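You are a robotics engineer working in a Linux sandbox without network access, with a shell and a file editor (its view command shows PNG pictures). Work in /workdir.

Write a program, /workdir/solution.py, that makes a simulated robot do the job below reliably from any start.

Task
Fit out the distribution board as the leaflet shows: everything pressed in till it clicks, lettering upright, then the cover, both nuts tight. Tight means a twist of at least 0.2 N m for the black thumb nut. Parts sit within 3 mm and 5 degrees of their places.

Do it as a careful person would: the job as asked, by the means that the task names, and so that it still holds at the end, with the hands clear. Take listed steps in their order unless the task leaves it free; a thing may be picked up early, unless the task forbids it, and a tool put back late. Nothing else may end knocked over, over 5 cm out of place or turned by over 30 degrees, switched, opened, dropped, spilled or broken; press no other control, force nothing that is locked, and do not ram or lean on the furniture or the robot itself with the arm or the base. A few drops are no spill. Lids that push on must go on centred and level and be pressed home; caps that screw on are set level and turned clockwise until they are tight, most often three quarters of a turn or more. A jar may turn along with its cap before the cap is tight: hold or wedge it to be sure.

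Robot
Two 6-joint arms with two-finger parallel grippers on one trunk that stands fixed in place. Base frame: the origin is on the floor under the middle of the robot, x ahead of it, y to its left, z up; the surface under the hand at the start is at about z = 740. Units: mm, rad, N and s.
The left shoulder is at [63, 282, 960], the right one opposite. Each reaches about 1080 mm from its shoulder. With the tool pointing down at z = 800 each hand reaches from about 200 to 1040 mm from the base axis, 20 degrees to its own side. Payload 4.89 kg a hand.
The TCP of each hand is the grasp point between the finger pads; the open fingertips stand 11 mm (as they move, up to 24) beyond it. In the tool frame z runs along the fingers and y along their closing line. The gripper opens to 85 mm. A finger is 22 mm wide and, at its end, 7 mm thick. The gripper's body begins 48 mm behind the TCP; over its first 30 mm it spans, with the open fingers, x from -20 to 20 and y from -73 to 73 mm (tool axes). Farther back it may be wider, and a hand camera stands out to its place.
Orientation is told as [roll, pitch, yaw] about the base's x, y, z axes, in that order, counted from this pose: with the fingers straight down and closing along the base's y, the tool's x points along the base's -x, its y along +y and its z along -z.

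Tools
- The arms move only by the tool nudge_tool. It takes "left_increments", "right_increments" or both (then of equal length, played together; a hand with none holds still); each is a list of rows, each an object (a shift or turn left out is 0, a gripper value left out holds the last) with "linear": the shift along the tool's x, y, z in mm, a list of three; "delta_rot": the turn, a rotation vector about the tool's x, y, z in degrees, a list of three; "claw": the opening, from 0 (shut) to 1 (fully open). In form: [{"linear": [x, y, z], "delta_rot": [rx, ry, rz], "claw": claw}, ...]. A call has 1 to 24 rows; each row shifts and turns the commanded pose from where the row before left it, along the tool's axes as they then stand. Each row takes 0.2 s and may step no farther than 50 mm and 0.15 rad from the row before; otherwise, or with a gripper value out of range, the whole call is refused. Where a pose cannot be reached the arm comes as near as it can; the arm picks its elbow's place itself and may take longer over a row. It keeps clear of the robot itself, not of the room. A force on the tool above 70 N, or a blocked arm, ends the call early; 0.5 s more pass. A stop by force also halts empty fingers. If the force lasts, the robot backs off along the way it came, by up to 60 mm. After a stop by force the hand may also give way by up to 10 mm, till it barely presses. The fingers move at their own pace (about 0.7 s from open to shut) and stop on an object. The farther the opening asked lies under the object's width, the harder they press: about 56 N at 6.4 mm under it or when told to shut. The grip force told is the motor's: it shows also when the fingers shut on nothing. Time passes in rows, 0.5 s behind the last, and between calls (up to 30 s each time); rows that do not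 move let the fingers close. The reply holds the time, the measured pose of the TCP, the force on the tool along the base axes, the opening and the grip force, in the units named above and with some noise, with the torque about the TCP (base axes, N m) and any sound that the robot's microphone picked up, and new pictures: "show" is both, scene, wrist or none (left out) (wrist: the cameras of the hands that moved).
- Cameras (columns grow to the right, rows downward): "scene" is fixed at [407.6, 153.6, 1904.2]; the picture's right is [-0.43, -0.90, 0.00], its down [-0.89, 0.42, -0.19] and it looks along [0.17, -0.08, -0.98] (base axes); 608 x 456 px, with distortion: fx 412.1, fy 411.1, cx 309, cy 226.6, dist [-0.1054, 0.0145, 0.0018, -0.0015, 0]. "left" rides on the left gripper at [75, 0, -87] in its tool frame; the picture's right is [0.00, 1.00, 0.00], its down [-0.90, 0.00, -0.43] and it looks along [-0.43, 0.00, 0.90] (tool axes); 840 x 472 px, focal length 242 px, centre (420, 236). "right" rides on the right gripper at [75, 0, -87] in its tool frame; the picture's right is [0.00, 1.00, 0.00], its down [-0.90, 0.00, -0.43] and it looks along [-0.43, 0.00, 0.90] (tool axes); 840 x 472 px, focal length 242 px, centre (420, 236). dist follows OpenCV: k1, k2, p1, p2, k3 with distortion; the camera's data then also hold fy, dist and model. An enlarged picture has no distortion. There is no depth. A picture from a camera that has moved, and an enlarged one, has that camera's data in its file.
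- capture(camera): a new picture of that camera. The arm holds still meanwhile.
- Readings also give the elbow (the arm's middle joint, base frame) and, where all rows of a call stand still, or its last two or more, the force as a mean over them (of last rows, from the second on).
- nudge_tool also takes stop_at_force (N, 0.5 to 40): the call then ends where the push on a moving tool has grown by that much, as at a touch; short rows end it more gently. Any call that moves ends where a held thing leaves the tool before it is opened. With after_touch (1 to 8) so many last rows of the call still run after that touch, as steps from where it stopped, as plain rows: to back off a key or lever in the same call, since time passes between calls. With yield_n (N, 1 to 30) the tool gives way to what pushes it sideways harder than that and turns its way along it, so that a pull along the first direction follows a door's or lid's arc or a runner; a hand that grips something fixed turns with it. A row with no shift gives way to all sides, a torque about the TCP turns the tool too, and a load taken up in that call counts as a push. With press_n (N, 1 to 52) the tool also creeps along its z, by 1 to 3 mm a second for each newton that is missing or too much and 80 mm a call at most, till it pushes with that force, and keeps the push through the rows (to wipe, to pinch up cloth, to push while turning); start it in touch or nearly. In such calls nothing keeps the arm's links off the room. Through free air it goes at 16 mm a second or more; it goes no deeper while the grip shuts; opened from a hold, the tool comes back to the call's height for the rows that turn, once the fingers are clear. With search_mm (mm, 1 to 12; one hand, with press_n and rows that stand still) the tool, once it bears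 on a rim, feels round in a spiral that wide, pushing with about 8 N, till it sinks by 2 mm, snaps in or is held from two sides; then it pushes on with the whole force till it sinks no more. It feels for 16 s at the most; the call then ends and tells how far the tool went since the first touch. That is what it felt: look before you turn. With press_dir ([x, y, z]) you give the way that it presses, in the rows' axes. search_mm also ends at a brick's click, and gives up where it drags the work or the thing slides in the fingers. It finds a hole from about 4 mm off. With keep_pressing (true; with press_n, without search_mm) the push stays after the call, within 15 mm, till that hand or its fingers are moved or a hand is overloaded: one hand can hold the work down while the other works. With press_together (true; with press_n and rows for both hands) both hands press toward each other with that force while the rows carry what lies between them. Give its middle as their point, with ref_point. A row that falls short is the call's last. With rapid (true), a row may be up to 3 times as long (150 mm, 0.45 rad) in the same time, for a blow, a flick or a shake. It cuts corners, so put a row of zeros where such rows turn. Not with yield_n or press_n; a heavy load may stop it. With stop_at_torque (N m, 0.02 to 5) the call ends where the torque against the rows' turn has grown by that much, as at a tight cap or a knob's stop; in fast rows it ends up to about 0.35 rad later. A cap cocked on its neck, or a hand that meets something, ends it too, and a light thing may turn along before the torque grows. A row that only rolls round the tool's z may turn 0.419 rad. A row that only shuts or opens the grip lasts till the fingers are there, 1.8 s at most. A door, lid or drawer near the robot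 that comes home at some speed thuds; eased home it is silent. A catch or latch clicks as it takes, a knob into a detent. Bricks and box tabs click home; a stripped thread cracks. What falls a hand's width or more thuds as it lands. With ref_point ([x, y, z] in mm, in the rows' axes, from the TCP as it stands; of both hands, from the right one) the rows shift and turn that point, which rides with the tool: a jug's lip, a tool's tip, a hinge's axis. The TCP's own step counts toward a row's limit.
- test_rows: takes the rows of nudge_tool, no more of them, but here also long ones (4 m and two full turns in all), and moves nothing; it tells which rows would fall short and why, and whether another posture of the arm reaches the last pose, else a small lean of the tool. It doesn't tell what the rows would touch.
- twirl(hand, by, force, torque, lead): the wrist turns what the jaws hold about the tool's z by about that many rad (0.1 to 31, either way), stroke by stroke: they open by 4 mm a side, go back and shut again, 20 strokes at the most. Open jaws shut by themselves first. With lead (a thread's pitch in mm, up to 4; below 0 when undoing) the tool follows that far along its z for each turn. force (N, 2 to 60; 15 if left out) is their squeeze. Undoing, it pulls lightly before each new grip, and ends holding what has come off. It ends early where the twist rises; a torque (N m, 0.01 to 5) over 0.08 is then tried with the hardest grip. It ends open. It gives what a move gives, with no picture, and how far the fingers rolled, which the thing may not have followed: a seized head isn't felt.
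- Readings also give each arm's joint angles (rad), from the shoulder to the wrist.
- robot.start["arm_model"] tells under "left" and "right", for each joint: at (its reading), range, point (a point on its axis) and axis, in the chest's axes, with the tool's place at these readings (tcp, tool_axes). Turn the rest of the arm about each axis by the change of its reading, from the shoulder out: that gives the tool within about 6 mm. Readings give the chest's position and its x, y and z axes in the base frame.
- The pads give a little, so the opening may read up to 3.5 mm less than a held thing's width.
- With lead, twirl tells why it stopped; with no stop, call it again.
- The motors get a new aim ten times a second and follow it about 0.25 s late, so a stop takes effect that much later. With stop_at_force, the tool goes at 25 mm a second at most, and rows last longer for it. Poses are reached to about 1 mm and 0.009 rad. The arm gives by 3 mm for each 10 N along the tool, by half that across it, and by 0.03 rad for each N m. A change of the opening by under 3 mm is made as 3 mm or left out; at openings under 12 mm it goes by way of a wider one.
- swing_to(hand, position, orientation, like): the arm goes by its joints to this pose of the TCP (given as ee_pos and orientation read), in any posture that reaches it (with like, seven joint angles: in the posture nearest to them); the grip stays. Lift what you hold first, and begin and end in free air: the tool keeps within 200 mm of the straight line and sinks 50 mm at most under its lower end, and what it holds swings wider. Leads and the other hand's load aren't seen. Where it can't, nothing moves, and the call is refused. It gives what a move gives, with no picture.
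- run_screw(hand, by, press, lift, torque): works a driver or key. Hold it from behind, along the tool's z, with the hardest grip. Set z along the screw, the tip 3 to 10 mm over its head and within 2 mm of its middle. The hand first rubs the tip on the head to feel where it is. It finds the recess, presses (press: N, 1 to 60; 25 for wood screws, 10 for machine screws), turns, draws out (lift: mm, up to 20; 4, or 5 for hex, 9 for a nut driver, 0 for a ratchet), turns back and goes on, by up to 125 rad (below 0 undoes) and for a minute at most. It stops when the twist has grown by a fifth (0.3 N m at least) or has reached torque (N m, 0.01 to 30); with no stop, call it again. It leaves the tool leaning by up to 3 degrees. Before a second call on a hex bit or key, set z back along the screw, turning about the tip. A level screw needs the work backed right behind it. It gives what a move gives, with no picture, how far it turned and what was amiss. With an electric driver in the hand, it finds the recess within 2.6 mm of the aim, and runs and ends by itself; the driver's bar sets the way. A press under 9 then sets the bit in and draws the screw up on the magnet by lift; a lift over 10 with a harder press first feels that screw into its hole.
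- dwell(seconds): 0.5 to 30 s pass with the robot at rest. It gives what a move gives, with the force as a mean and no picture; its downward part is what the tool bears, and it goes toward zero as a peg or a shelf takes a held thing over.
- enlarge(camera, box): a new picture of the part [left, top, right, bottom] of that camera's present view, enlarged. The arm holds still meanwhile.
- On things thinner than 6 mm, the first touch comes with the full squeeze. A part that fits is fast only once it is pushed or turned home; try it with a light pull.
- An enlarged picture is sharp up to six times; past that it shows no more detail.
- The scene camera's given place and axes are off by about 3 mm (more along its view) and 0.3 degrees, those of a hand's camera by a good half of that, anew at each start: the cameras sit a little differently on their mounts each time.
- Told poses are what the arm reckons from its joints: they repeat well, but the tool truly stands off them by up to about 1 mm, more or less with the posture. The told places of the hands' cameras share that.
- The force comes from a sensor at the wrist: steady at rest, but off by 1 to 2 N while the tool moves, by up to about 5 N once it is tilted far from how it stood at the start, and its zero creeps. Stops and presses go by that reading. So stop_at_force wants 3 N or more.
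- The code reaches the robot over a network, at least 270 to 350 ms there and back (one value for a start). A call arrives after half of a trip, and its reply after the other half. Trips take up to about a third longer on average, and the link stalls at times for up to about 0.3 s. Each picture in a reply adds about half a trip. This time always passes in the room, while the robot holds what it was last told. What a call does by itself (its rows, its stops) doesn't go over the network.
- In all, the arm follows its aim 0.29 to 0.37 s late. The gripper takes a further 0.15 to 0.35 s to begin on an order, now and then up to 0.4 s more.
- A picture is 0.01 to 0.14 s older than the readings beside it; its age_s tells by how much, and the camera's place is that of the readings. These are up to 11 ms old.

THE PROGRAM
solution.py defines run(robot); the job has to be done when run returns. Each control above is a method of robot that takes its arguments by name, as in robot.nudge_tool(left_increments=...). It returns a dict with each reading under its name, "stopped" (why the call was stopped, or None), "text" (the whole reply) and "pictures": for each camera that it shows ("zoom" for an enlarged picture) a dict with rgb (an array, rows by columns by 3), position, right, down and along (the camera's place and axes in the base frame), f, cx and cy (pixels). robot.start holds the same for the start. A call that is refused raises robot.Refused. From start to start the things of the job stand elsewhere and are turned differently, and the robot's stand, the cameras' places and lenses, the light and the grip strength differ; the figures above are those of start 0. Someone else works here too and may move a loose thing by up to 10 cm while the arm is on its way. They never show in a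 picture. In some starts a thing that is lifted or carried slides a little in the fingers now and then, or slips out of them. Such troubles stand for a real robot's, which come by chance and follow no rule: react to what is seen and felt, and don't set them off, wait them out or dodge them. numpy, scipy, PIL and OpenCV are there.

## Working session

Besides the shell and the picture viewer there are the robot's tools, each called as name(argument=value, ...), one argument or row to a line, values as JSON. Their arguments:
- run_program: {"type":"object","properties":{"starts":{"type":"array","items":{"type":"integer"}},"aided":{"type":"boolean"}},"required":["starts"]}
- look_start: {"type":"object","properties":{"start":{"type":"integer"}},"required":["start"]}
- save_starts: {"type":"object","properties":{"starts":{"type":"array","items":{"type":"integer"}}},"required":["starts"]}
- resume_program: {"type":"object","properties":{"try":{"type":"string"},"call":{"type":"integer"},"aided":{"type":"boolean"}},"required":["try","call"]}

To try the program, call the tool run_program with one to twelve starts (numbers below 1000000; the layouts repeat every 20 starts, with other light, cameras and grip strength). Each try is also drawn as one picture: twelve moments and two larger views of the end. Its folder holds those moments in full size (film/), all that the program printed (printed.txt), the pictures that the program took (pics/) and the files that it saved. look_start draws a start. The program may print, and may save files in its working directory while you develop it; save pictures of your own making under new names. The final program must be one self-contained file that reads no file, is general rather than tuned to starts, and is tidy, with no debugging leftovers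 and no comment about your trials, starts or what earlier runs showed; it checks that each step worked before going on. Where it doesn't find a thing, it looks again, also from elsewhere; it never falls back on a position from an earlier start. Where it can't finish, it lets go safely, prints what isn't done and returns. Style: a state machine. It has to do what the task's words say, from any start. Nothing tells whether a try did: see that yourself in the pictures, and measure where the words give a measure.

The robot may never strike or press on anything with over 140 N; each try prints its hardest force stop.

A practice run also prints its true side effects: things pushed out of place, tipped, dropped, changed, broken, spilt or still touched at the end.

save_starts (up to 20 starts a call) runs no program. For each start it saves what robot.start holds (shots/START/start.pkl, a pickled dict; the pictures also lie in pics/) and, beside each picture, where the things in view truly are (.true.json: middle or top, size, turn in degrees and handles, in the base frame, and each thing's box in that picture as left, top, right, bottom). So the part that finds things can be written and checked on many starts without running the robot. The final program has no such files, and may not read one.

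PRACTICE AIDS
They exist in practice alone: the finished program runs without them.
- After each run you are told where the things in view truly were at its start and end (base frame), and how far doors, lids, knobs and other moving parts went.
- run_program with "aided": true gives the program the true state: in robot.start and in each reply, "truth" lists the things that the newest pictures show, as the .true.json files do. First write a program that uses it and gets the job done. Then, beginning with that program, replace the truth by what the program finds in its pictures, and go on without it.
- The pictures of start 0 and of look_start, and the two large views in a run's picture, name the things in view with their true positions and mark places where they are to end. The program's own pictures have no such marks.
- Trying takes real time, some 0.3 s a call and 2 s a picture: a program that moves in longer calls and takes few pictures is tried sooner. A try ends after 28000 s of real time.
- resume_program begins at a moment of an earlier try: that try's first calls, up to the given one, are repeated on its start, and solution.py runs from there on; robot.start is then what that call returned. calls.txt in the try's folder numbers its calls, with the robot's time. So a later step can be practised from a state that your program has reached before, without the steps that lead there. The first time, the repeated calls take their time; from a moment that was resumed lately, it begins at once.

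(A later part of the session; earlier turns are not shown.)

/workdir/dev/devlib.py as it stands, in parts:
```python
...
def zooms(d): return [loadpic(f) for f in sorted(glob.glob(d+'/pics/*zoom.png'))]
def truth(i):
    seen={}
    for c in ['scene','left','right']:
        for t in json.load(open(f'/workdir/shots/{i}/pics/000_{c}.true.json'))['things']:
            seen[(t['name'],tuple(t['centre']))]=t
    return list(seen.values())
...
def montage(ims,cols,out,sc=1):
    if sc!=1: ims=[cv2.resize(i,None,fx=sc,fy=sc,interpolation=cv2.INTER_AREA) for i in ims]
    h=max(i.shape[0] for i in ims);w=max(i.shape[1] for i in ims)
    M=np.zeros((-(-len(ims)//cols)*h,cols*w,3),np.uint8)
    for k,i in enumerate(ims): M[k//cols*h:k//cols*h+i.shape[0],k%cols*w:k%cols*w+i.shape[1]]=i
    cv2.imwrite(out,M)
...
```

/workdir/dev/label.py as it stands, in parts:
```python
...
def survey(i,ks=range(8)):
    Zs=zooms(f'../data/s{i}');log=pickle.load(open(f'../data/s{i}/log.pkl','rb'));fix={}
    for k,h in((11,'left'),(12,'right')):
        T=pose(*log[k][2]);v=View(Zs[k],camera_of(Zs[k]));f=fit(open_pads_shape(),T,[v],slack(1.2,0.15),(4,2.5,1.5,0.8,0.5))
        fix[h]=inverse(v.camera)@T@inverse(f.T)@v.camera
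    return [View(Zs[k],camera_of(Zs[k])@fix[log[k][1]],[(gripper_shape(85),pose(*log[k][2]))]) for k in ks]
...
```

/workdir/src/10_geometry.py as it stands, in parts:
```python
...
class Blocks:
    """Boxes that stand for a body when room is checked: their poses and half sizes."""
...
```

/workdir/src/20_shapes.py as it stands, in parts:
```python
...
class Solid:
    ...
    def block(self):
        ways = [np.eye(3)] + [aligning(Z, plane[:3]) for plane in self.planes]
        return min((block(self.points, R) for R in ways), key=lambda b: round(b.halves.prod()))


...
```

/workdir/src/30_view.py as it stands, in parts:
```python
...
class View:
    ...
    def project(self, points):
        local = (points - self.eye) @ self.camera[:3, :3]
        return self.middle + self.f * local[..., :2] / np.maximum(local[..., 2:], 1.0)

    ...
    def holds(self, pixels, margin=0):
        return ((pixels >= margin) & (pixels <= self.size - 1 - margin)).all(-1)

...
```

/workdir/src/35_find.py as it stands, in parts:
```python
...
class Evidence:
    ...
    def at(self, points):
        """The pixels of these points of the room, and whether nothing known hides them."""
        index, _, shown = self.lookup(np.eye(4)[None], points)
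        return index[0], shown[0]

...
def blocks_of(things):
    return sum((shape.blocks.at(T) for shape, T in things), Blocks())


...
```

```bash
cd /workdir; cat src/35_find.py
```

```text
# ------------------------------------------------------------ finding things

# For each colour, measured against the mat's: the two ends of its run in (log red/green, log blue/green),
# the spread about that run, its log brightness on top and at a side, and what a match is worth.
PALETTE = {
    MAT: ((-0.03, -0.01), (0.06, 0.02), 0.04, (-0.9, 0.4), (-0.9, 0.4), 0.0),
    WHITE: ((0.25, 0.07), (0.27, 0.20), 0.06, (0.25, 2.0), (-0.45, 0.9), 1.4),
    GREY: ((0.26, 0.08), (0.28, 0.18), 0.06, (-0.3, 0.55), (-0.8, 0.15), 1.8),
    BLACK: ((0.2, 0.06), (0.31, 0.14), 0.07, (-4.0, 0.5), (-4.0, -0.35), 1.8),
    SLATE: ((0.23, 0.10), (0.14, 0.32), 0.06, (-0.9, 0.3), (-2.0, -0.2), 1.8),
    BLUE: ((0.08, 0.52), (-0.5, 0.85), 0.13, (-1.0, 0.8), (-2.0, 0.4), 3.5),
    GREEN: ((-0.2, -0.28), (-1.2, -0.75), 0.09, (-1.0, 0.7), (-2.0, 0.3), 3.5),
    RED: ((0.8, 0.1), (2.0, -0.1), 0.15, (-1.2, 0.7), (-2.0, 0.3), 3.5),
    YELLOW: ((0.33, -0.4), (0.55, -3.0), 0.11, (-0.8, 0.9), (-1.6, 0.5), 3.5),
    ORANGE: ((0.58, -0.15), (1.15, -1.3), 0.11, (-0.6, 0.8), (-1.6, 0.4), 3.5),
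    METAL: ((0.28, 0.1), (0.5, -0.8), 0.15, (-3.0, 2.0), (-3.0, 2.0), 1.2),
}
WORTH = np.array([PALETTE[colour][5] for colour in range(len(PALETTE))], np.float32)
TABLE = 740.0
FAR = 350.0
WORK_AREA = np.array([(250.0, -650.0), (1200.0, 650.0)])


def mat_colour(rgb):
    """The mean log colour of the mat, which stands in for a white balance."""
    logs = np.log(rgb[::4, ::4].reshape(-1, 3) + 4.0)
    red, blue = logs[:, 0] - logs[:, 1], logs[:, 2] - logs[:, 1]
    for spread, middle in ((0.17, (-0.3, -0.17)), (0.06, None)):
        middle = middle or (np.median(red[like]), np.median(blue[like]))
        like = (np.abs(red - middle[0]) < spread) & (np.abs(blue - middle[1]) < spread)
        if like.sum() < 30:
            return np.log((102, 134, 111))
    return np.median(logs[like], axis=0)


def colour_matches(rgb, mat):
    """How well each pixel matches each colour: an array of colour, side or top, row, column."""
    logs = np.log(rgb.astype(np.float32) + 4) - mat.astype(np.float32)
    chroma, bright = logs[..., ::2] - logs[..., 1:2], logs.mean(-1)
    grain = 0.02 * np.exp(-2 * bright.clip(-1.2, 1))
    matches = []
    for first, last, spread, top, side, _ in PALETTE.values():
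        first, run = np.float32(first), np.float32(last) - np.float32(first)
        along = np.clip((chroma - first) @ run / (run @ run), 0, 1)
        hue = np.exp(-0.5 * ((chroma - first - along[..., None] * run) ** 2).sum(-1) / (spread ** 2 + grain ** 2))
        matches.append([hue * np.clip(0.5 + np.minimum(bright - low, high - bright) / 0.3, 0, 1)
                        for low, high in (side, top)])
    return np.array(matches, np.float32)


class Evidence:
    """What a view says about things that are not yet known, at half its resolution."""

    def __init__(self, view, known=()):
        self.view = view
        half = cv2.resize(view.rgb, None, fx=0.5, fy=0.5, interpolation=cv2.INTER_AREA)
        self.height, self.width = half.shape[:2]
        self.matches = colour_matches(half, mat_colour(view.rgb)).reshape(2 * len(PALETTE), -1)
        self.explained = self.matches[MAT].copy()
        self.depth = np.full((self.height, self.width), np.inf, np.float32)
        self.depth[[0, -1]] = self.depth[:, [0, -1]] = 0
        self.depth = self.depth.ravel()
        lens = np.array([[view.f, 0, view.middle[0] + 0.5], [0, view.f, view.middle[1] + 0.5], [0, 0, 2]]) / 2
        self.projection = lens @ inverse(view.camera)[:3]
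        for shape, T in view.hidden + list(known):
            self.add(shape, T)

    def add(self, shape, T):
        """Takes note of a known thing: it explains the pixels it covers, and hides what lies behind."""
        outer = self.view.project(carry(T, shape.points)) / 2
        low, high = np.maximum(outer.min(0), 0).astype(int), np.minimum(outer.max(0) + 2, (self.width, self.height))
        columns, rows = (a.ravel() for a in np.meshgrid(*map(np.arange, low, high.astype(int))))
        rays = self.view.rays(np.column_stack([columns, rows]) * 2 + 0.5)
        reach, colour, normal = shape.cast(T, self.view.eye, rays)
        depth, index = reach * (rays @ self.view.camera[:3, 2]), rows * self.width + columns
        front = depth < self.depth[index]
        self.depth[index[front]] = depth[front]
        self.explained[index[front]] = self.matches[2 * colour[front] + (normal[front, 2] > 0.7), index[front]]

    def lookup(self, poses, points):
        """For each pose and point: its pixel, its depth, and whether nothing known hides it."""
        points = np.vstack([points.T, np.ones(len(points))]).astype(np.float32)
        u, v, depth = (self.projection @ poses).astype(np.float32).swapaxes(0, 1) @ points
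        depth = np.maximum(depth, 1)
        index = (np.clip(v / depth, 0, self.height - 1).astype(np.int32) * self.width
                 + np.clip(u / depth, 0, self.width - 1).astype(np.int32))
        return index, depth, (depth < self.depth.take(index) + 2) & (depth > 20)

    def at(self, points):
        """The pixels of these points of the room, and whether nothing known hides them."""
        index, _, shown = self.lookup(np.eye(4)[None], points)
        return index[0], shown[0]

    def weigh(self, faces, poses):
        """For each pose of these face points: the sum of the odds for it, and the area in view."""
        points, normals, colours, areas = faces
        index, depth, shown = self.lookup(poses, points)
        eye = ((self.view.eye - poses[:, :3, 3])[:, None] @ poses[:, :3, :3])[:, 0]
        facing = ((eye @ normals.T - (points * normals).sum(1)) * areas).astype(np.float32)
        weight = np.maximum(facing, 0) * shown * FAR ** 2 / (depth * depth * depth)
        match = self.matches.take(index + (2 * colours + (normals @ poses[0, 2, :3] > 0.7)) * len(self.depth))
        explained = self.explained.take(index)
        odds = WORTH[colours] * match * (1 - explained) - (1 - match) * (0.7 + 1.5 * explained)
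        return (odds * weight).sum(1), weight.sum(1)


def weigh(faces, poses, evidence):
    sums = [e.weigh(faces, np.reshape(poses, (-1, 4, 4))) for e in evidence]
    return np.sum(sums, axis=0) if sums else np.zeros((2, len(np.reshape(poses, (-1, 4, 4)))))


def in_sight(evidence, shape, T):
    return [e for e in evidence if e.at(carry(T, shape.faces[0]))[1].mean() > 0.15]


def spun(T, pivot, places, yaws):
    """T turned about the upright through pivot by each yaw, with the pivot brought to each place."""
    turns = np.array([pose(R=turn(Z, yaw)) @ shifted(T, -pivot) for yaw in yaws])
    poses = np.repeat(turns[None], len(places), axis=0)
    poses[..., :3, 3] += places[:, None]
    return poses.reshape(-1, 4, 4)


def climb(shape, T, evidence, step):
    """Shifts and turns a pose on the table to where the colours match best."""
    moves = np.array(list(itertools.product((0, -1, 1), (0, -1, 1), (0,))))
    for _ in range(14):
        pivot, yaw = carry(T, shape.centre), np.degrees(1.3 * step / shape.radius)
        poses = spun(T, pivot, pivot + step * moves, (0, -yaw, yaw))
        odds = weigh(shape.faces, poses, evidence)[0]
        T = poses[odds.argmax()]
        step /= 2 if odds.argmax() == 0 else 1
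        if step < 0.6:
            break
    return odds.max(), T


def grid(area, step, z):
    return np.array(np.meshgrid(*map(np.arange, *area, (step, step)), z)).reshape(3, -1).T


def mat_outline(evidence):
    """The corners of the rectangle that the mat covers."""
    points = grid(WORK_AREA, 5, TABLE)
    mat = np.zeros(len(points))
    for e in evidence:
        index, shown = e.at(points)
        mat = np.maximum(mat, e.matches[MAT, index] * shown)
    mat = cv2.morphologyEx(np.uint8(mat > 0.5).reshape(len(np.unique(points[:, 1])), -1), cv2.MORPH_OPEN, np.ones((4, 4)))
    _, labels, stats, _ = cv2.connectedComponentsWithStats(mat)
    inside = points[np.isin(labels, 1 + np.nonzero(stats[1:, cv2.CC_STAT_AREA] > 400)[0]).ravel(), :2]
    return np.array([inside.min(0) + 20, inside.max(0) - 20]) if len(inside) else WORK_AREA


def guesses(kind, rest, evidence, taken, area, floor):
    """The likeliest poses of a thing that stands in this way within the area, with their odds."""
    shape = kind.shape
    points, normals, colours, areas = shape.faces
    rise = normals @ rest[2, :3]
    on_top = rise > min(0.7, 0.9 * rise.max())
    colour = np.bincount(colours[on_top], (WORTH[colours] * areas)[on_top]).argmax()
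    tell = np.nonzero(on_top & (colours == colour))[0]
    heights = points[tell] @ rest[2, :3]
    anchor = tell[(np.linalg.norm(points[tell] - points[tell].mean(0), axis=1) + 2 * heights).argmin()]
    pivot, step = carry(rest, points[anchor]), np.clip(shape.radius / 12, 2.5, 14)
    places = grid(area, step, floor + pivot[2])
    best, empty = np.zeros(len(places)), np.zeros(len(places))
    for e in evidence:
        index, shown = e.at(places)
        best = np.maximum(best, e.matches[2 * colour + (rise[anchor] > 0.7), index] * (1 - e.explained[index]) * shown)
        empty = np.maximum(empty, e.matches[MAT, index] * shown)
    places = places[(best > 0.4) & (empty < 0.6)]
    places = places[block([(0, 0, 1 - pivot[2]), (0, 0, 0)]).at(spun(np.eye(4), 0 * Z, places, [0])).gaps(taken, 1) > 0]
    if not len(places):
        return []
    poses = spun(rest, pivot, places, np.arange(0, 360, 12))
    chance = np.clip(rise + 0.5, 0, 1)
    for count, keep in ((24, 1200), (150, 1200)):
        ladder = np.cumsum(areas * chance)
        few = np.searchsorted(ladder, (np.arange(count) + 0.5) / count * ladder[-1])
        faces, odds = (points[few], normals[few], colours[few], 1 / chance[few]), np.zeros(len(poses))
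        centres = poses[:, :3] @ [*shape.centre, 1]
        for e in evidence:
            seen = e.at(centres)[1] | (shape.radius > 100)
            if seen.any():
                odds[seen] += e.weigh(faces, poses[seen])[0]
        order = np.argsort(-odds)[:keep]
        poses, odds, centres = poses[order], odds[order], centres[order]
    found, least = [], max(0, 0.3 * odds.max())
    while len(found) < 3 and odds.max() > least:
        T = poses[odds.argmax()]
        odds[np.linalg.norm(centres - carry(T, shape.centre), axis=1) < 0.6 * shape.radius] = 0
        found.append(climb(shape, T, in_sight(evidence, shape, T), step / 2))
    return found


RESTING = slack((5, 5, 1), (0.4, 0.4, 5))


def best_variant(kind, T, evidence):
    """Of the poses with the same outline, the one whose colours match best: its odds, area and pose."""
    return max(((*weigh(kind.shape.faces, V, evidence)[:, 0], V) for V in kind.variants(T)), key=lambda v: v[0])


def blocks_of(things):
    return sum((shape.blocks.at(T) for shape, T in things), Blocks())


def search(kinds, evidence, known, area, floor=TABLE, ways=3):
    """Looks for things of these kinds, the plainest first. Returns (kind, pose) for those that it finds."""
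    kinds, known, found = list(kinds), list(known), []
    while kinds:
        offers, taken = [], blocks_of(known)
        for kind in dict.fromkeys(kinds):
            rough = [g for rest in kind.rests[:ways] for g in guesses(kind, rest, evidence, taken, area, floor)]
            rough.sort(key=lambda g: -g[0])
            offers += [(kind, T) for odds, T in rough[:4] if odds > 0.3 * rough[0][0]]
        fits = []
        for kind, T in offers:
            views = [e.view for e in in_sight(evidence, kind.shape, T)]
            windows = (16, 8, 4, 2) if kind.shape.radius > 100 else (3.5, 2)
            T = best_variant(kind, fit(kind.shape, T, views, RESTING, windows, known).T, evidence)[2]
            singles = [fit(kind.shape, T, [v], slack(1.2, 0.3), (2,), known) for v in views]
            count = sum(f.count for f in singles)
            fits.append((kind, Fit(T, sum(f.quality * f.count for f in singles) / max(count, 1), count)))
        before = len(found)
        while fits := [(k, f) for k, f in fits if k in kinds and f.quality > 0.4]:
            odds, seen = np.array([weigh(k.shape.faces, f.T, evidence)[:, 0] for k, f in fits]).T
            kind, best = fits.pop(odds.argmax())
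            if odds.max() > 0.3 * seen[odds.argmax()] and kind.shape.blocks.at(best.T).gaps(blocks_of(known)).min() > -3:
                kinds.remove(kind)
                found.append((kind, best.T, best.quality, odds.max() / seen[odds.argmax()]))
                known.append((kind.shape, best.T))
                for e in evidence:
                    e.add(kind.shape, best.T)
        if len(found) == before:
            break
    return found
```

```bash
cd /workdir; cat src/40_arm.py; cat dev/p5.py dev/tfind.py dev/label.py dev/devlib.py
```

```text
# ---------------------------------------------------------------------- arms

OPEN = 85.0
DOWN = np.diag([-1.0, 1.0, -1.0])


def tip(opening):
    """How far the fingertips stand beyond the TCP."""
    return 0.96 * np.sqrt(57.15 ** 2 - (opening / 2 - 4.9) ** 2) - 30.3


@lru_cache(None)
def gripper_shape(opening):
    """The gripper in the tool's frame; its first two solids are the pads."""
    h, end = opening / 2, tip(opening)
    finger = [(11, (h, h + 7), (end - 37.5, end)), (7.5, (h + 7, h + 14.5), (end - 45, end - 6)),
              (19.5, (h, h + 35), (-50, end - 36))]
    return Shape([box(x, sorted(s * np.array(y)), z, BLACK) for x, y, z in finger for s in (-1, 1)]
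                 + [box(20, 75, (-98, -47), BLACK), box(42, 42, (-300, -98), BLACK),
                    box((-54, 65), 15, (-118, -80), BLACK), box((65, 100), 15, (-117, -88), BLACK)])


def open_pads_shape():
    """The fully open pads as the hand's camera sees them."""
    rim = [(s * (6.25 + 4.75 * np.cos(a)), 6.25 + 4.75 * np.sin(a))
           for s in (-1, 1) for a in np.linspace(0, np.pi / 2, 5)] + [(11, -26.5), (-11, -26.5)]
    return Shape([Solid([(x, s * y, z) for x, z in rim for y in layer], colour)
                  for s in (-1, 1) for layer, colour in (((42.7, 44.23), BLACK), ((44.23, 49.31), GREY))])


def frames(x, y, positions):
    T = np.tile(np.eye(4), (len(positions), 1, 1))
    T[:, :3] = np.stack([x, y, np.cross(x, y), positions], axis=2)
    return T


class Arm:
    """One arm's reach and links, in the posture that it starts in. Poses come in stacks."""
    UPPER, FORE, SIDE, WRIST, TOOL = 425.0, 392.0, 134.0, 100.0, 242.0

    def __init__(self, side, start):
        self.side, self.sign = side, 1 if side == "left" else -1
        self.base = np.add(start["chest position"], start["arm_model"][side]["point"][0])

    def bearings(self, positions, approaches):
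        """The wrist's middle, the arm's direction, the normal of its plane and the wrist's outward axis."""
        wrist = positions - self.TOOL * approaches
        x, y, _ = (wrist - self.base).T
        phi = np.arctan2(y, x) + self.sign * np.arcsin(self.SIDE / np.maximum(np.hypot(x, y), self.SIDE))
        radial = np.column_stack([np.cos(phi), np.sin(phi), 0 * phi])
        lateral = np.cross(Z, radial)
        return wrist, radial, lateral, unit(np.cross(approaches, lateral))

    def rolls(self, T):
        """The last joint's angle: zero with the camera toward the robot."""
        outward = self.bearings(T[:, :3, 3], T[:, :3, 2])[3]
        return np.arctan2((T[:, :3, 0] * np.cross(T[:, :3, 2], outward)).sum(1), -(T[:, :3, 0] * outward).sum(1))

    def poses(self, positions, approaches, rolls):
        outward = self.bearings(positions, approaches)[3]
        x = np.sin(rolls)[:, None] * np.cross(approaches, outward) - np.cos(rolls)[:, None] * outward
        return frames(x, np.cross(approaches, x), positions)

    def stretch(self, T):
        """The distance from the shoulder to the forearm's end."""
        wrist, radial, _, outward = self.bearings(T[:, :3, 3], T[:, :3, 2])
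        end = wrist - self.WRIST * outward - self.base
        return np.hypot((end * radial).sum(1), end[:, 2])

    def reaches(self, T):
        lateral, stretch = self.bearings(T[:, :3, 3], T[:, :3, 2])[2], self.stretch(T)
        return ((stretch < 805) & (stretch > 230) & (np.abs((T[:, :3, 2] * lateral).sum(1)) < 0.9)
                & (np.abs(self.rolls(T)) < np.radians(170)))

    def links(self, T):
        wrist, radial, lateral, outward = self.bearings(T[:, :3, 3], T[:, :3, 2])
        knuckle = wrist - self.WRIST * outward
        end = knuckle + self.sign * self.SIDE * lateral
        far = np.minimum(self.stretch(T), self.UPPER + self.FORE)
        lean = (np.arctan2(((end - self.base) * radial).sum(1), end[:, 2] - self.base[2])
                - np.arccos(np.clip((self.UPPER ** 2 + far ** 2 - self.FORE ** 2) / (2 * self.UPPER * far), -1, 1)))
        elbow = self.base + self.UPPER * (np.sin(lean)[:, None] * radial + np.cos(lean)[:, None] * Z)
        links = [(frames(unit(end - elbow), lateral, (end + elbow) / 2), (self.FORE / 2 + 42, 45, 42)),
                 (frames(outward, lateral, (end + knuckle) / 2), (42, self.SIDE / 2 + 50, 42)),
                 (frames(outward, lateral, (wrist + knuckle) / 2), (self.WRIST / 2 + 55, 42, 42))]
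        return Blocks(np.stack([poses for poses, _ in links], axis=1), np.tile([h for _, h in links], (len(T), 1)))

    def glide(self, A, B, pace):
        """Poses from A to B, at most pace mm apart, on which the last joint stays within its range."""
        rolls = self.rolls(np.array([A, B]))
        count = max(1, int(np.ceil(apart(A, B)[0] / pace)))
        while True:
            t = np.linspace(0, 1, count + 1)[:, None]
            T = self.poses(A[:3, 3] + t * (B[:3, 3] - A[:3, 3]), unit(A[:3, 2] + t * (B[:3, 2] - A[:3, 2])),
                           rolls[0] + t[:, 0] * (rolls[1] - rolls[0]))
            turned = np.linalg.norm(rotvec(T[:-1, :3, :3].swapaxes(1, 2) @ T[1:, :3, :3]), axis=1).max()
            if turned <= 0.14:
                return T[1:]
            count = int(np.ceil(count * turned / 0.135))


class Hand(Arm):
    """An arm with its gripper and camera, and the calls that work them."""

    def __init__(self, side, robot, readings):
        super().__init__(side, robot.start)
        self.robot, self.readings = robot, readings
        picture = robot.start["pictures"][side]
        self.whole = View(picture, inverse(self.pose) @ camera_of(picture))
        self.mount_error = np.eye(4)
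        self.load = None

    def reading(self, name):
        return np.array(self.readings[f"{self.side}_{name}"], float)

    @property
    def pose(self):
        return pose(self.reading("ee_pos"), Rotation.from_euler("xyz", self.reading("orientation")).as_matrix() @ DOWN)

    @property
    def opening(self):
        return float(np.clip(self.reading("opening"), 0, OPEN))

    def note(self, reply):
        self.readings.update({key: value for key, value in reply.items() if key != "pictures"})
        return reply

    def rows(self, poses):
        steps = [inverse(a) @ b for a, b in zip([self.pose, *poses], poses)]
        return [{"linear": s[:3, 3].tolist(), "delta_rot": np.degrees(rotvec(s[:3, :3])).tolist()} for s in steps]

    def send(self, rows, **options):
        return self.note(self.robot.nudge_tool(**{f"{self.side}_increments": rows}, **options))

    def follow(self, poses, opening=None, **options):
        """Runs through the poses, and returns the last reply."""
        for first in range(0, len(poses), 24):
            rows = self.rows(poses[first:first + 24])
            if opening is not None:
                rows[0]["claw"] = opening / OPEN
            reply = self.send(rows, **options)
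            if reply["stopped"]:
                break
        return reply

    def straight(self, goal, pace=30.0, **options):
        return self.follow(self.glide(self.pose, goal, pace), **options)

    def grip(self, opening):
        return self.send([{"claw": float(np.clip(opening / OPEN, 0, 1))}])

    def picture(self, frame):
        picture = self.robot.enlarge(camera=self.side, box=[float(v) for v in frame])["pictures"]["zoom"]
        return View(picture, camera_of(picture) @ self.mount_error, [(gripper_shape(round(self.opening)), self.pose)])

    def look(self, points):
        """A picture, enlarged as far as it still holds these points."""
        size = self.whole.size
        pixels = np.clip(self.whole.project(carry(inverse(self.pose), points)), 0, size)
        extent = size * np.clip(((np.ptp(pixels, axis=0) + 12) / size).max(), 1 / 5, 1)
        corner = np.clip((pixels.min(0) + pixels.max(0) - extent) / 2, 0, size - extent)
        return self.picture([*corner, *(corner + extent)])

    def calibrate(self):
        """Finds from the open fingers how the camera truly sits on the gripper."""
        view = self.picture([260, 200, 580, 380])
        view.hidden = []
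        found = fit(open_pads_shape(), self.pose, [view], slack(1.2, 0.15), (4, 2.5, 1.5, 0.8, 0.5))
        if found.quality > 0.4:
            self.mount_error = self.mount_error @ inverse(view.camera) @ self.pose @ inverse(found.T) @ view.camera
        return found

np.set_printoptions(suppress=True,precision=2,linewidth=170)
def show(T): return f"{T[:3,3].round(2)} rot {np.degrees(rotvec(T[:3,:3])).round(2)}"
def say(h,r,tag):
    print(tag,h.pose[:3,3].round(2),h.reading('contact_force'),h.reading('ft_torque'),h.opening,h.reading('grasp_force'),'|',r['stopped'],'|',[l for l in r['text'].split('\n') if not l.startswith(('left_','right_','chest','time'))],{k:v for k,v in r.items() if not k.startswith(('left_','right_','chest','time','text','stopped','pictures'))})
def run(robot):
    rd=dict(robot.start);L=Hand('left',robot,rd);R=Hand('right',robot,rd)
    R.straight(pose((450,-480,1080),DOWN),45)
    f=L.calibrate();print('cal',f.quality,show(L.mount_error))
    L.straight(pose((400,60,900),DOWN),45)
    for w in(85,45,18,0):
        L.straight(pose((400,60,740+tip(w)+8),DOWN),opening=w);L.grip(w)
        r=L.straight(shifted(L.pose,-14*Z),0.6,stop_at_force=4);say(L,r,f'touch {w} {740+tip(w):.1f}')
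    L.straight(pose((400,60,900),DOWN),opening=85)
    bs=board_shape();B=pose((707.5,12,740),turn(Z,-90))
    L.straight(pose((640,12,930),DOWN))
    f=fit(bs,B,[L.look(carry(B,bs.points))],slack(3,(0.3,0.3,2)),(5,3,1.5,0.8));B=f.T;print('board',f.quality,show(B))
    for name,col,xy,yaw,x,off in(('blue',BLUE,(500,229),-87,54,(0,0)),('red',RED,(572,186),None,-20,(0,0))):
        sh=switch_shape(8.8,col,BLACK,[(0,32)],[0])
        yaw=yaw if yaw is not None else [t for t in robot.start['truth'] if t['name']=='red breaker'][0]['yaw']
        P=pose((*xy,740),turn(Z,yaw))
        G=pose((3,0,45.5+tip(44)),np.column_stack([X,-Y,-Z]))
        L.straight(shifted(P@G,100*Z),opening=85)
        f=fit(sh,P,[L.look(carry(P,sh.points))],slack((3,3,1),(0.3,0.3,3)));P=f.T;print('part',f.quality,show(P))
        L.straight(shifted(P@G,30*Z),opening=56);r=L.straight(P@G,4,stop_at_force=5);say(L,r,'down')
        r=L.grip(0);say(L,r,'grip')
        r=L.straight(shifted(L.pose,90*Z),15);say(L,r,'lift')
        S=B@pose((x,0,12.5))
        L.straight(shifted(S@G,90*Z));L.straight(shifted(S@G,25*Z))
        for k in range(2):
            v=L.look(np.vstack([carry(L.pose@inverse(G),sh.points),carry(B,corners(95,60,[10]))]))
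            f=fit(sh,L.pose@inverse(G),[v],slack((2,0.5,2),(0.5,3,0.5),S[:3,:3]));G=inverse(f.T)@L.pose;print('held',f.quality,show(inverse(G)),f.spread)
            fb=fit(bs,B,[v],slack(2,0.3),others=[(sh,f.T)]);B=fb.T;print('board',fb.quality,show(B),fb.spread)
            S=B@pose((x,0,12.5))
            L.straight(shifted(S@G,12*Z))
            print('err',show(inverse(shifted(S@G,12*Z))@L.pose))
        print('seat tcp',(S@G)[:3,3])
        if name=='blue':
            for k in range(26):
                r=L.send([{'linear':[0,0,1.0]}]);say(L,r,f'step{k}')
                if abs(L.reading('contact_force')[2])>45:break
        else:
            r=L.straight(shifted(S@G,-3*Z),0.7,stop_at_force=5);say(L,r,'touch')
            r=L.send([{}]*10,press_n=45);say(L,r,'press')
            r=L.send([{}]*2);say(L,r,'still')
        r=L.grip(56);say(L,r,'open')
        r=L.straight(shifted(L.pose,80*Z),opening=None);say(L,r,'up');L.grip(85)
        v=L.look(carry(B,corners(95,60,[10,80])))
        f=fit(sh,S,[v],slack(2,1),others=[(bs,B)]);fb=fit(bs,B,[v],slack(2,0.3),others=[(sh,f.T)]);print('seated',f.quality,show(inverse(fb.T)@f.T))
from label import *
ALL=[[BOARD,LEAFLET,COVER],[CARTON,NEUTRAL_BAR,EARTH_BAR,MAIN_SWITCH,SURGE_BASE,CARTRIDGE,TRIP,*BREAKERS.values()],[BUSBAR,NUT,NUT]]
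NAME={'cover':'board cover','thumb nut':'black thumb nut','leaflet':'board leaflet'}
if __name__=='__main__':
  out={}
  for i in [int(a) for a in sys.argv[1:]] or range(20):
    V=survey(i);t0=time.time();E=[Evidence(v) for v in V];known=[];res=[];A=mat_outline(E);ts=[time.time()-t0]
    for ks in ALL:
        f=search(ks,E,known,A);res+=f;known+=[(r[0].shape,r[1]) for r in f];ts.append(time.time()-t0)
    tr=truth(i);s=''
    for k,T,q,o in res:
        c=[np.linalg.norm(carry(T,k.shape.centre)-t['centre']) for t in tr if t['name']==NAME.get(k.name,k.name)]
        if c and min(c)>(3 if k is not LEAFLET else 6) or q<0.6 or o<0.5: s+=f' [{k.name} {T[:2,3].round()} err {min(c) if c else -1:.1f} q {q:.2f} o {o:.2f}]'
    miss=[k.name for ks in ALL for k in set(ks) if ks.count(k)>[r[0] for r in res].count(k)]
    print(i,A.ravel().astype(int),np.round(ts,1),'MISS' if miss else '',miss,s,flush=True)
    out[i]=[(r[0].name,r[1]) for r in res]
    if len(sys.argv)==2: montage([draw(globals(),v,known) for v in V],2,'../pics/m.png',0.9)
  [pickle.dump(v,open(f'../data/found{i}.pkl','wb')) for i,v in out.items()]
from devlib import *; loadsrc(globals(),40)
two=[(x,y) for x in(-9,9) for y in(-32,32)]
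SH={'board cover':cover_shape(),'neutral bar':bar_shape(BLUE),'earth bar':bar_shape(GREEN),'main switch':switch_shape(17.8,BLACK,RED,two,[]),
'surge base':base_shape(),'surge cartridge':cartridge_shape(),'earth leakage trip':switch_shape(17.8,GREY,BLACK,two[:2]+two[3:],[9]),'comb busbar':busbar_shape(),'black thumb nut':nut_shape(),'board leaflet':leaflet_shape(),'board':board_shape()}
for n,c in(('green',GREEN),('red',RED),('blue',BLUE),('yellow',YELLOW)): SH[n+' breaker']=switch_shape(8.8,c,BLACK,[(0,32)],[0])
def survey(i,ks=range(8)):
    Zs=zooms(f'../data/s{i}');log=pickle.load(open(f'../data/s{i}/log.pkl','rb'));fix={}
    for k,h in((11,'left'),(12,'right')):
        T=pose(*log[k][2]);v=View(Zs[k],camera_of(Zs[k]));f=fit(open_pads_shape(),T,[v],slack(1.2,0.15),(4,2.5,1.5,0.8,0.5))
        fix[h]=inverse(v.camera)@T@inverse(f.T)@v.camera
    return [View(Zs[k],camera_of(Zs[k])@fix[log[k][1]],[(gripper_shape(85),pose(*log[k][2]))]) for k in ks]
if __name__=='__main__':
    out={}
    for i in range(20):
        V=survey(i);res=[]
        for t in truth(i):
            if t['name'] not in SH or 'leaflet' in t['name']: continue
            sh=SH[t['name']]
            Rs=[np.eye(3)] if t['tilt']<5 else [turn(X if 'bar' in t['name'] else Y,s) for s in(90,-90)]
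            best=None
            for R in Rs:
                for k in ((0,) if t['tilt']<5 else (0,90,180,270)):
                    Rr=turn(Z,t['yaw']+k)@R;T=pose(np.array(t['centre'])-Rr@sh.centre,Rr)
                    f=fit(sh,T,V,slack(1,0.5),(2,))
                    if best is None or f.quality>best.quality: best=f
            res.append((t['name'],best.T,best.quality))
        out[i]=res;print(i,len(res),np.array([r[2] for r in res]),flush=True)
    pickle.dump(out,open('../data/labels.pkl','wb'))
import glob,json,os,pickle,sys,time
import cv2,numpy as np
def loadsrc(g,upto=99):
    for f in sorted(glob.glob('/workdir/src/[0-9]*.py')):
        if int(os.path.basename(f)[:2])<=upto: exec(compile(open(f).read(),f,'exec'),g)
def loadpic(f):
    p=json.load(open(f[:-4]+'.json')); p={k:(np.array(v) if isinstance(v,list) else v) for k,v in p.items()}
    p['rgb']=cv2.imread(f)[:,:,::-1].copy(); p['file']=f; return p
def zooms(d): return [loadpic(f) for f in sorted(glob.glob(d+'/pics/*zoom.png'))]
def truth(i):
    seen={}
    for c in ['scene','left','right']:
        for t in json.load(open(f'/workdir/shots/{i}/pics/000_{c}.true.json'))['things']:
            seen[(t['name'],tuple(t['centre']))]=t
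    return list(seen.values())
def draw(g,view,things,im=None,k=1,col=(255,0,255)):
    if im is None: im=cv2.resize(view.rgb[:,:,::-1],None,fx=k,fy=k,interpolation=cv2.INTER_CUBIC)
    for j,(sh,T) in enumerate(things):
        l=g['outline'](view,sh,T,[t for i,t in enumerate(things) if i!=j])
        if len(l.points)==0: continue
        for p,s in zip(l.place(T)[1],l.strong):
            q=((p+0.5)*k-0.5)*16
            cv2.circle(im,(int(q[0]),int(q[1])),16,col if s else (0,255,255),-1,cv2.LINE_AA,4)
    return im
def montage(ims,cols,out,sc=1):
    if sc!=1: ims=[cv2.resize(i,None,fx=sc,fy=sc,interpolation=cv2.INTER_AREA) for i in ims]
    h=max(i.shape[0] for i in ims);w=max(i.shape[1] for i in ims)
    M=np.zeros((-(-len(ims)//cols)*h,cols*w,3),np.uint8)
    for k,i in enumerate(ims): M[k//cols*h:k//cols*h+i.shape[0],k%cols*w:k%cols*w+i.shape[1]]=i
    cv2.imwrite(out,M)
np.set_printoptions(suppress=True,precision=2,linewidth=170)
```

View /workdir/start0/pics/000_scene.png

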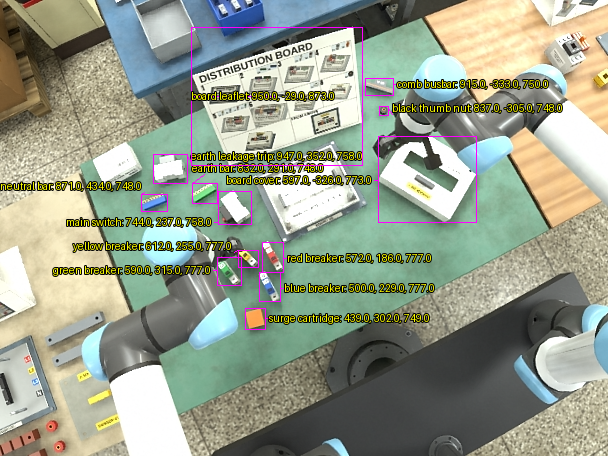

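```bash
cd /workdir; ls data/s0/pics | head -50; cat dev/p4.py; ls pics | head -80; python3 - <<'E'
import json
for i in (0,6):
  for t in json.load(open(f'/workdir/shots/{i}/pics/000_scene.true.json'))['things']: print(t)
E
```

```text
000_left.json
000_left.png
000_right.json
000_right.png
000_scene.json
000_scene.png
002_zoom.json
002_zoom.png
003_zoom.json
003_zoom.png
006_zoom.json
006_zoom.png
007_zoom.json
007_zoom.png
009_zoom.json
009_zoom.png
010_zoom.json
010_zoom.png
013_zoom.json
013_zoom.png
014_zoom.json
014_zoom.png
016_zoom.json
016_zoom.png
017_zoom.json
017_zoom.png
020_zoom.json
020_zoom.png
021_zoom.json
021_zoom.png
022_zoom.json
022_zoom.png
def run(robot):
    b=B(robot)
    Z=1050
    log=[]
    for k,(l,r) in enumerate([((480,400),(480,-130)),((480,130),(480,-400)),((780,170),(780,-430)),((780,430),(780,-170))]):
        move2(b,((*l,Z),R0),((*r,Z),R0))
        for h in('left','right'):
            robot.enlarge(camera=h,box=[140,0,700,315])
            log.append(('survey',h,b.pose(h)))
    move2(b,((470,350,Z),R0),((480,-40,Z),rot('y',-42)@R0))
    robot.enlarge(camera='right',box=[210,40,630,276]); log.append(('leaflet','right',b.pose('right')))
    robot.enlarge(camera='right',box=[380,90,520,169]); log.append(('panel','right',b.pose('right')))
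    move2(b,((470,350,Z),rot('y',35)@R0),((520,-40,950),R0))
    robot.enlarge(camera='right',box=[260,90,580,270]); log.append(('board','right',b.pose('right')))
    for h in('left','right'):
        robot.enlarge(camera=h,box=[260,200,580,380]); log.append(('fingers',h,b.pose(h)))
    pickle.dump(log,open('log.pkl','wb'))
bar.png
base.png
board.png
breaker.png
bus.png
cart.png
cover.png
m.png
m2.png
main.png
scenes0.png
scenes12.png
scenes18.png
scenes6.png
{'name': 'board cover', 'centre': [597.0, -326.0, 773.0], 'size': [230.0, 186.0, 65.0], 'yaw': 31.0, 'tilt': 0, 'foot_top_z': [740.0, 805.0], 'box': [378, 136, 476, 222]}
{'name': 'neutral bar', 'centre': [871.0, 434.0, 748.0], 'size': [70.0, 16.0, 26.0], 'yaw': 87.0, 'tilt': 90, 'foot_top_z': [740.0, 756.0], 'box': [141, 194, 167, 211]}
{'name': 'earth bar', 'centre': [832.0, 291.0, 748.0], 'size': [70.0, 16.0, 26.0], 'yaw': 97.0, 'tilt': 90, 'foot_top_z': [740.0, 756.0], 'box': [192, 183, 217, 203]}
{'name': 'main switch', 'centre': [744.0, 237.0, 758.0], 'size': [36.0, 82.0, 73.0], 'yaw': 101.0, 'tilt': 90, 'foot_top_z': [740.0, 776.0], 'box': [218, 191, 251, 224]}
{'name': 'surge base', 'centre': [689.0, 441.0, 749.0], 'size': [18.0, 82.0, 44.0], 'yaw': -146.0, 'tilt': 90, 'foot_top_z': [740.0, 758.0]}
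{'name': 'surge cartridge', 'centre': [439.0, 302.0, 749.0], 'size': [17.0, 45.0, 44.0], 'yaw': 78.0, 'tilt': 90, 'foot_top_z': [740.0, 757.0], 'box': [245, 308, 265, 329]}
{'name': 'earth leakage trip', 'centre': [947.0, 352.0, 758.0], 'size': [36.0, 82.0, 73.0], 'yaw': -63.0, 'tilt': 90, 'foot_top_z': [740.0, 776.0], 'box': [153, 154, 187, 183]}
{'name': 'green breaker', 'centre': [590.0, 315.0, 777.0], 'size': [18.0, 82.0, 73.0], 'yaw': -77.0, 'tilt': 0, 'foot_top_z': [740.0, 813.0], 'box': [217, 257, 241, 285]}
{'name': 'red breaker', 'centre': [572.0, 186.0, 777.0], 'size': [18.0, 82.0, 73.0], 'yaw': -85.0, 'tilt': 0, 'foot_top_z': [740.0, 813.0], 'box': [262, 242, 283, 272]}
{'name': 'blue breaker', 'centre': [500.0, 229.0, 777.0], 'size': [18.0, 82.0, 73.0], 'yaw': -87.0, 'tilt': 0, 'foot_top_z': [740.0, 813.0], 'box': [259, 272, 280, 301]}
{'name': 'yellow breaker', 'centre': [612.0, 255.0, 777.0], 'size': [18.0, 82.0, 73.0], 'yaw': -69.0, 'tilt': 0, 'foot_top_z': [740.0, 813.0], 'box': [238, 250, 258, 267]}
{'name': 'comb busbar', 'centre': [915.0, -333.0, 750.0], 'size': [86.0, 34.0, 20.0], 'yaw': 46.0, 'tilt': 0, 'foot_top_z': [740.0, 760.0], 'box': [365, 78, 393, 95]}
{'name': 'black thumb nut', 'centre': [806.0, -369.0, 748.0], 'size': [26.0, 26.0, 16.0], 'yaw': -50.0, 'tilt': 0, 'foot_top_z': [740.0, 756.0]}
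{'name': 'black thumb nut', 'centre': [837.0, -305.0, 748.0], 'size': [26.0, 26.0, 16.0], 'yaw': -104.0, 'tilt': 0, 'foot_top_z': [740.0, 756.0], 'box': [379, 106, 388, 115]}
{'name': 'board leaflet', 'centre': [950.0, -29.0, 873.0], 'size': [420.0, 193.0, 265.0], 'yaw': -96.0, 'tilt': 0, 'foot_top_z': [740.0, 1005.0], 'box': [191, 27, 362, 165]}
{'name': 'board cover', 'centre': [416.0, -359.0, 773.0], 'size': [230.0, 186.0, 65.0], 'yaw': 170.0, 'tilt': 0, 'foot_top_z': [740.0, 805.0], 'box': [349, 261, 441, 344]}
{'name': 'neutral bar', 'centre': [873.0, 234.0, 748.0], 'size': [70.0, 16.0, 26.0], 'yaw': 41.0, 'tilt': 90, 'foot_top_z': [740.0, 756.0], 'box': [251, 99, 266, 120]}
{'name': 'earth bar', 'centre': [685.0, 175.0, 748.0], 'size': [70.0, 16.0, 26.0], 'yaw': 116.0, 'tilt': 90, 'foot_top_z': [740.0, 756.0], 'box': [245, 157, 267, 169]}
{'name': 'main switch', 'centre': [814.0, 333.0, 758.0], 'size': [36.0, 82.0, 73.0], 'yaw': -170.0, 'tilt': 90, 'foot_top_z': [740.0, 776.0], 'box': [211, 100, 240, 127]}
{'name': 'surge base', 'centre': [375.0, 356.0, 749.0], 'size': [18.0, 82.0, 44.0], 'yaw': -54.0, 'tilt': 90, 'foot_top_z': [740.0, 758.0], 'box': [158, 219, 178, 249]}
{'name': 'surge cartridge', 'centre': [719.0, 352.0, 749.0], 'size': [17.0, 45.0, 44.0], 'yaw': -83.0, 'tilt': 90, 'foot_top_z': [740.0, 757.0], 'box': [201, 131, 218, 147]}
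{'name': 'earth leakage trip', 'centre': [743.0, -42.0, 777.0], 'size': [36.0, 82.0, 73.0], 'yaw': -6.0, 'tilt': 0, 'foot_top_z': [740.0, 813.0], 'box': [312, 151, 340, 176]}
{'name': 'green breaker', 'centre': [500.0, 253.0, 777.0], 'size': [18.0, 82.0, 73.0], 'yaw': -67.0, 'tilt': 0, 'foot_top_z': [740.0, 813.0], 'box': [206, 191, 217, 220]}
{'name': 'red breaker', 'centre': [546.0, 154.0, 777.0], 'size': [18.0, 82.0, 73.0], 'yaw': -78.0, 'tilt': 0, 'foot_top_z': [740.0, 813.0], 'box': [241, 187, 253, 217]}
{'name': 'blue breaker', 'centre': [630.0, 353.0, 777.0], 'size': [18.0, 82.0, 73.0], 'yaw': -110.0, 'tilt': 0, 'foot_top_z': [740.0, 813.0], 'box': [186, 147, 210, 174]}
{'name': 'yellow breaker', 'centre': [535.0, 205.0, 777.0], 'size': [18.0, 82.0, 73.0], 'yaw': -90.0, 'tilt': 0, 'foot_top_z': [740.0, 813.0], 'box': [222, 186, 238, 215]}
{'name': 'comb busbar', 'centre': [754.0, -507.0, 750.0], 'size': [86.0, 34.0, 20.0], 'yaw': 75.0, 'tilt': 0, 'foot_top_z': [740.0, 760.0], 'box': [451, 196, 477, 216]}
{'name': 'black thumb nut', 'centre': [436.0, -123.0, 748.0], 'size': [26.0, 26.0, 16.0], 'yaw': 68.0, 'tilt': 0, 'foot_top_z': [740.0, 756.0], 'box': [316, 258, 325, 268]}
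{'name': 'black thumb nut', 'centre': [725.0, -266.0, 748.0], 'size': [26.0, 26.0, 16.0], 'yaw': -87.0, 'tilt': 0, 'foot_top_z': [740.0, 756.0]}
```

```bash
cd /workdir/dev; export OMP_NUM_THREADS=1 OPENBLAS_NUM_THREADS=1; python3 - <<'E'
from devlib import *
Z=zooms('../data/s0')
montage([z['rgb'][:,:,::-1] for z in Z[8:11]]+[Z[4]['rgb'][:,:,::-1]],2,'../pics/m.png',1)
for z in Z: print(z['rgb'].shape,z['f'],z['position'].round())
E
```

```text
(472, 840, 3) 362.0 [ 405.  400. 1137.]
(472, 840, 3) 362.0 [ 405. -130. 1138.]
(472, 840, 3) 362.0 [ 407.  130. 1137.]
(472, 840, 3) 362.0 [ 406. -400. 1137.]
(472, 840, 3) 362.0 [ 706.  171. 1137.]
(472, 840, 3) 362.0 [ 704. -430. 1137.]
(472, 840, 3) 362.0 [ 706.  428. 1137.]
(472, 840, 3) 362.0 [ 705. -170. 1137.]
(472, 840, 3) 483.1 [ 366.  -41. 1065.]
(472, 840, 3) 1443.3 [ 366.  -41. 1065.]
(472, 840, 3) 633.5 [ 445.  -40. 1038.]
(472, 840, 3) 633.5 [ 460.  350. 1164.]
(472, 840, 3) 633.5 [ 445.  -40. 1038.]
```

View /workdir/pics/m.png

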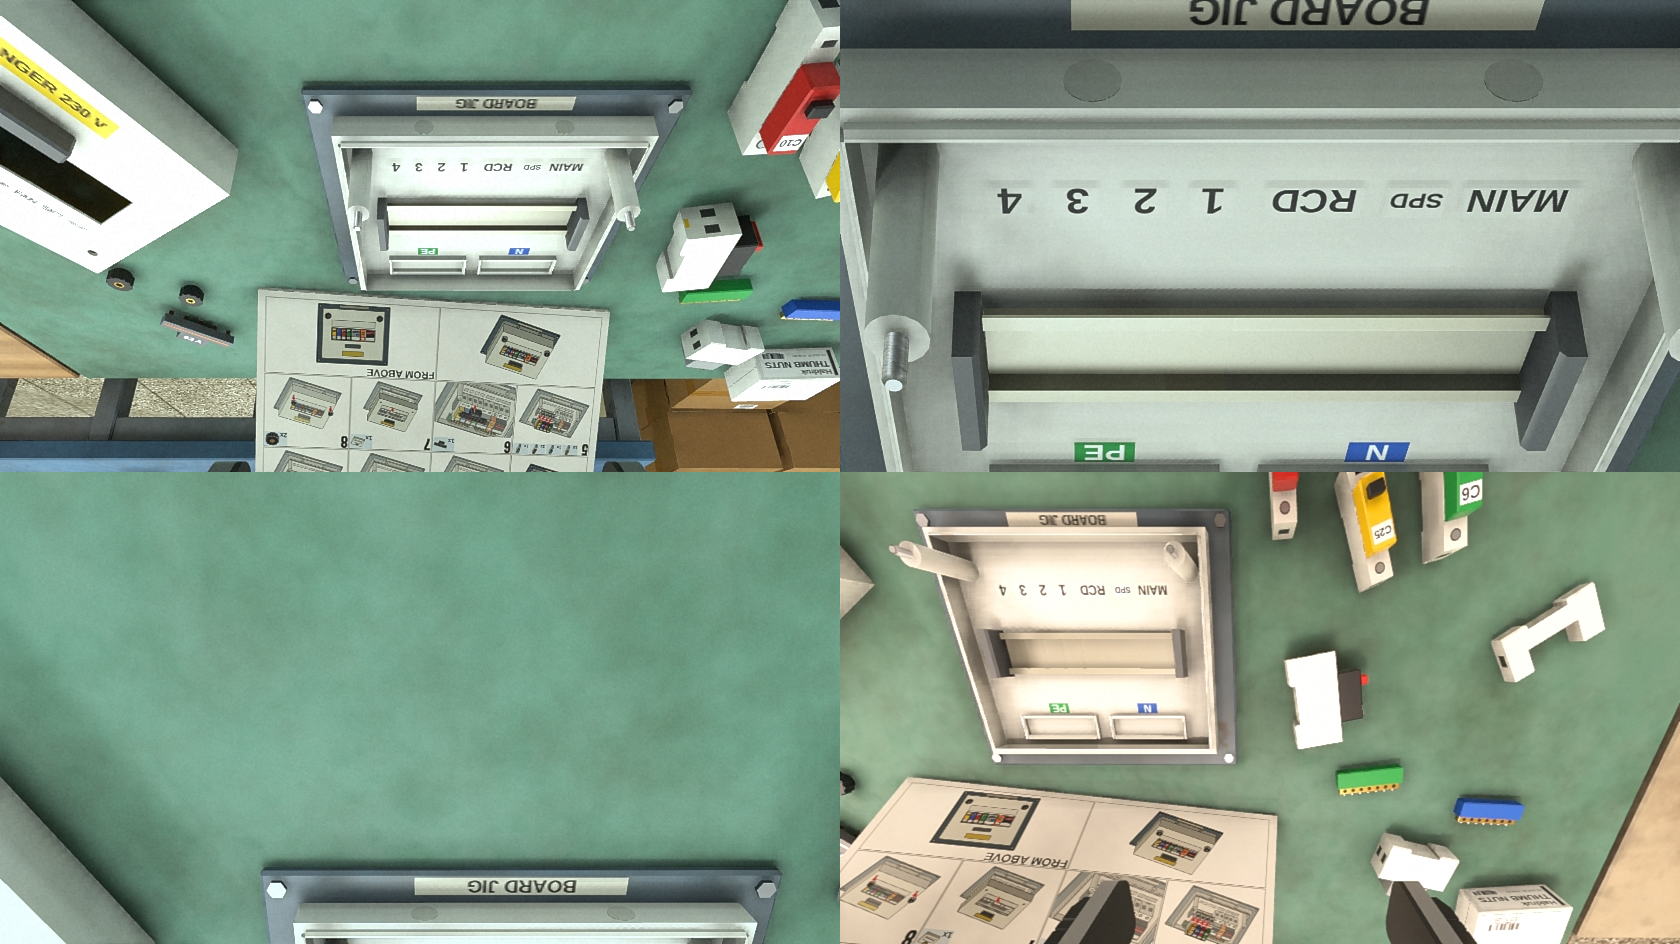

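```bash
cd /workdir; python3 - <<'E'
s=open('src/35_find.py').read()
s=s.replace('''        order = np.argsort(-odds)[:keep]
        poses, odds, centres = poses[order], odds[order], centres[order]
    found, least = [], max(0, 0.3 * odds.max())
    while len(found) < 3 and odds.max() > least:''','''        order = np.argsort(-odds.reshape(len(places), -1))[:, :keep] + np.arange(0, len(odds), len(odds) // len(places))[:, None]
        order = order[np.argsort(-odds[order[:, 0]])[:400]]
        places, poses, odds, centres = order, poses[order.ravel()], odds[order.ravel()], centres[order.ravel()]
    found, least = [], max(0, 0.3 * odds.max())
    while len(found) < 4 and odds.max() > least:''')
s=s.replace("for count, keep in ((24, 1200), (150, 1200)):","for count, keep in ((24, 4), (150, 1)):")
s=s.replace('''        offers, taken = [], blocks_of(known)
''','''        offers, taken = [], sum((block(shape.points).at(T) for shape, T in known if T[2, 3] > floor - 5), Blocks())
''')
open('src/35_find.py','w').write(s)
E
cd dev; sed -i 's/V=survey(i);t0/V=survey(i,range(9));t0/' tfind.py; export OMP_NUM_THREADS=1 OPENBLAS_NUM_THREADS=1; (python3 tfind.py 0 1 2 3 4 5 6 7 8 9 > a.txt 2>&1 & python3 tfind.py 10 11 12 13 14 15 16 17 18 19 > b.txt 2>&1; wait); cat a.txt b.txt
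```

```text
0 [ 320 -565 1080  595] [ 1.3  4.3 10.1 11.3]  [] 
1 [ 295 -610  980  540] [1.2 3.7 8.9 9.8]  [] 
2 [ 295 -560 1025  595] [ 1.1  3.7  9.1 10.2]  [] 
3 [ 295 -610  975  545] [1.  3.2 7.2 8.3]  [] 
4 [ 315 -630 1075  495] [ 1.   4.2 10.4 11.6] MISS ['thumb nut'] 
5 [ 315 -610 1080  545] [1.  3.2 7.3 8.7]  []  [surge base [658. 359.] err 0.6 q 0.87 o 0.45] [earth leakage trip [1059.  263.] err 1.9 q 0.78 o 0.45]
6 [ 295 -610  975  540] [1.  3.2 7.4 9.3] MISS ['thumb nut'] 
7 [ 295 -630  975  495] [1.  3.1 7.9 9.4] MISS ['thumb nut'] 
8 [ 295 -560  975  595] [1.1 3.4 8.7 9.6]  []  [carton [915. 491.] err -1.0 q 0.53 o 1.32] [neutral bar [813. 374.] err 1.8 q 0.56 o 1.78]
9 [ 315 -610 1080  545] [1.  3.  7.2 8.3]  [] 
10 [ 315 -610 1075  540] [ 1.3  3.7  9.5 10.2]  [] 
11 [ 315 -610 1075  540] [ 1.2  3.6  9.1 10.2]  [] 
12 [ 300 -560 1030  595] [ 1.1  3.8  9.8 11.5]  [] 
13 [ 295 -610  975  545] [ 0.9  3.   8.5 10.1]  [] 
14 [ 365 -560 1125  590] [1.  3.1 7.3 8. ]  []  [earth bar [1013.  283.] err 4.5 q 0.72 o 2.42]
15 [ 300 -565 1025  595] [1.  3.4 7.8 9. ]  [] 
16 [ 295 -610 1020  540] [1.  3.4 8.6 9.7]  [] 
17 [ 365 -560 1120  590] [1.  3.  7.3 8. ]  [] 
18 [ 315 -630 1080  495] [1.  2.9 7.9 8.9]  [] 
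19 [ 300 -610 1025  545] [1.  3.5 8.7 9.8]  []  [thumb nut [782. -29.] err 3.0 q 0.58 o 0.85]
```

```bash
cd /workdir/dev; export OMP_NUM_THREADS=1 OPENBLAS_NUM_THREADS=1; python3 - <<'E'
from label import *
ims=[]
for i in (4,6,7):
    V=survey(i,range(9));F=pickle.load(open(f'../data/found{i}.pkl','rb'))
    print(i,[(n,T[:3,3].round()) for n,T in F if 'nut' in n or n=='board' or n=='cover'])
    for t in truth(i):
        if 'nut' in t['name']:
            c=np.array(t['centre']);print(c)
            if min(np.linalg.norm(c[:2]-T[:2,3]) for n,T in F if 'nut' in n)>4:
                for v in V:
                    p=v.project(c).astype(int)
                    if v.holds(p,5):
                        im=cv2.copyMakeBorder(v.rgb[:,:,::-1],60,60,60,60,0)[p[1]:p[1]+120,p[0]:p[0]+120];ims.append(cv2.resize(im,None,fx=2,fy=2))
montage(ims,6,'../pics/m.png')
E
```

```text
4 [('board', array([706., -90., 740.])), ('cover', array([ 680., -338.,  741.])), ('thumb nut', array([ 833., -123.,  740.]))]
[ 907. -402.  748.]
[ 833. -123.  748.]
6 [('board', array([605., -40., 741.])), ('cover', array([ 417., -359.,  741.]))]
[ 436. -123.  748.]Traceback (most recent call last):
  File "<stdin>", line 9, in <module>
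ValueError: min() iterable argument is empty
```

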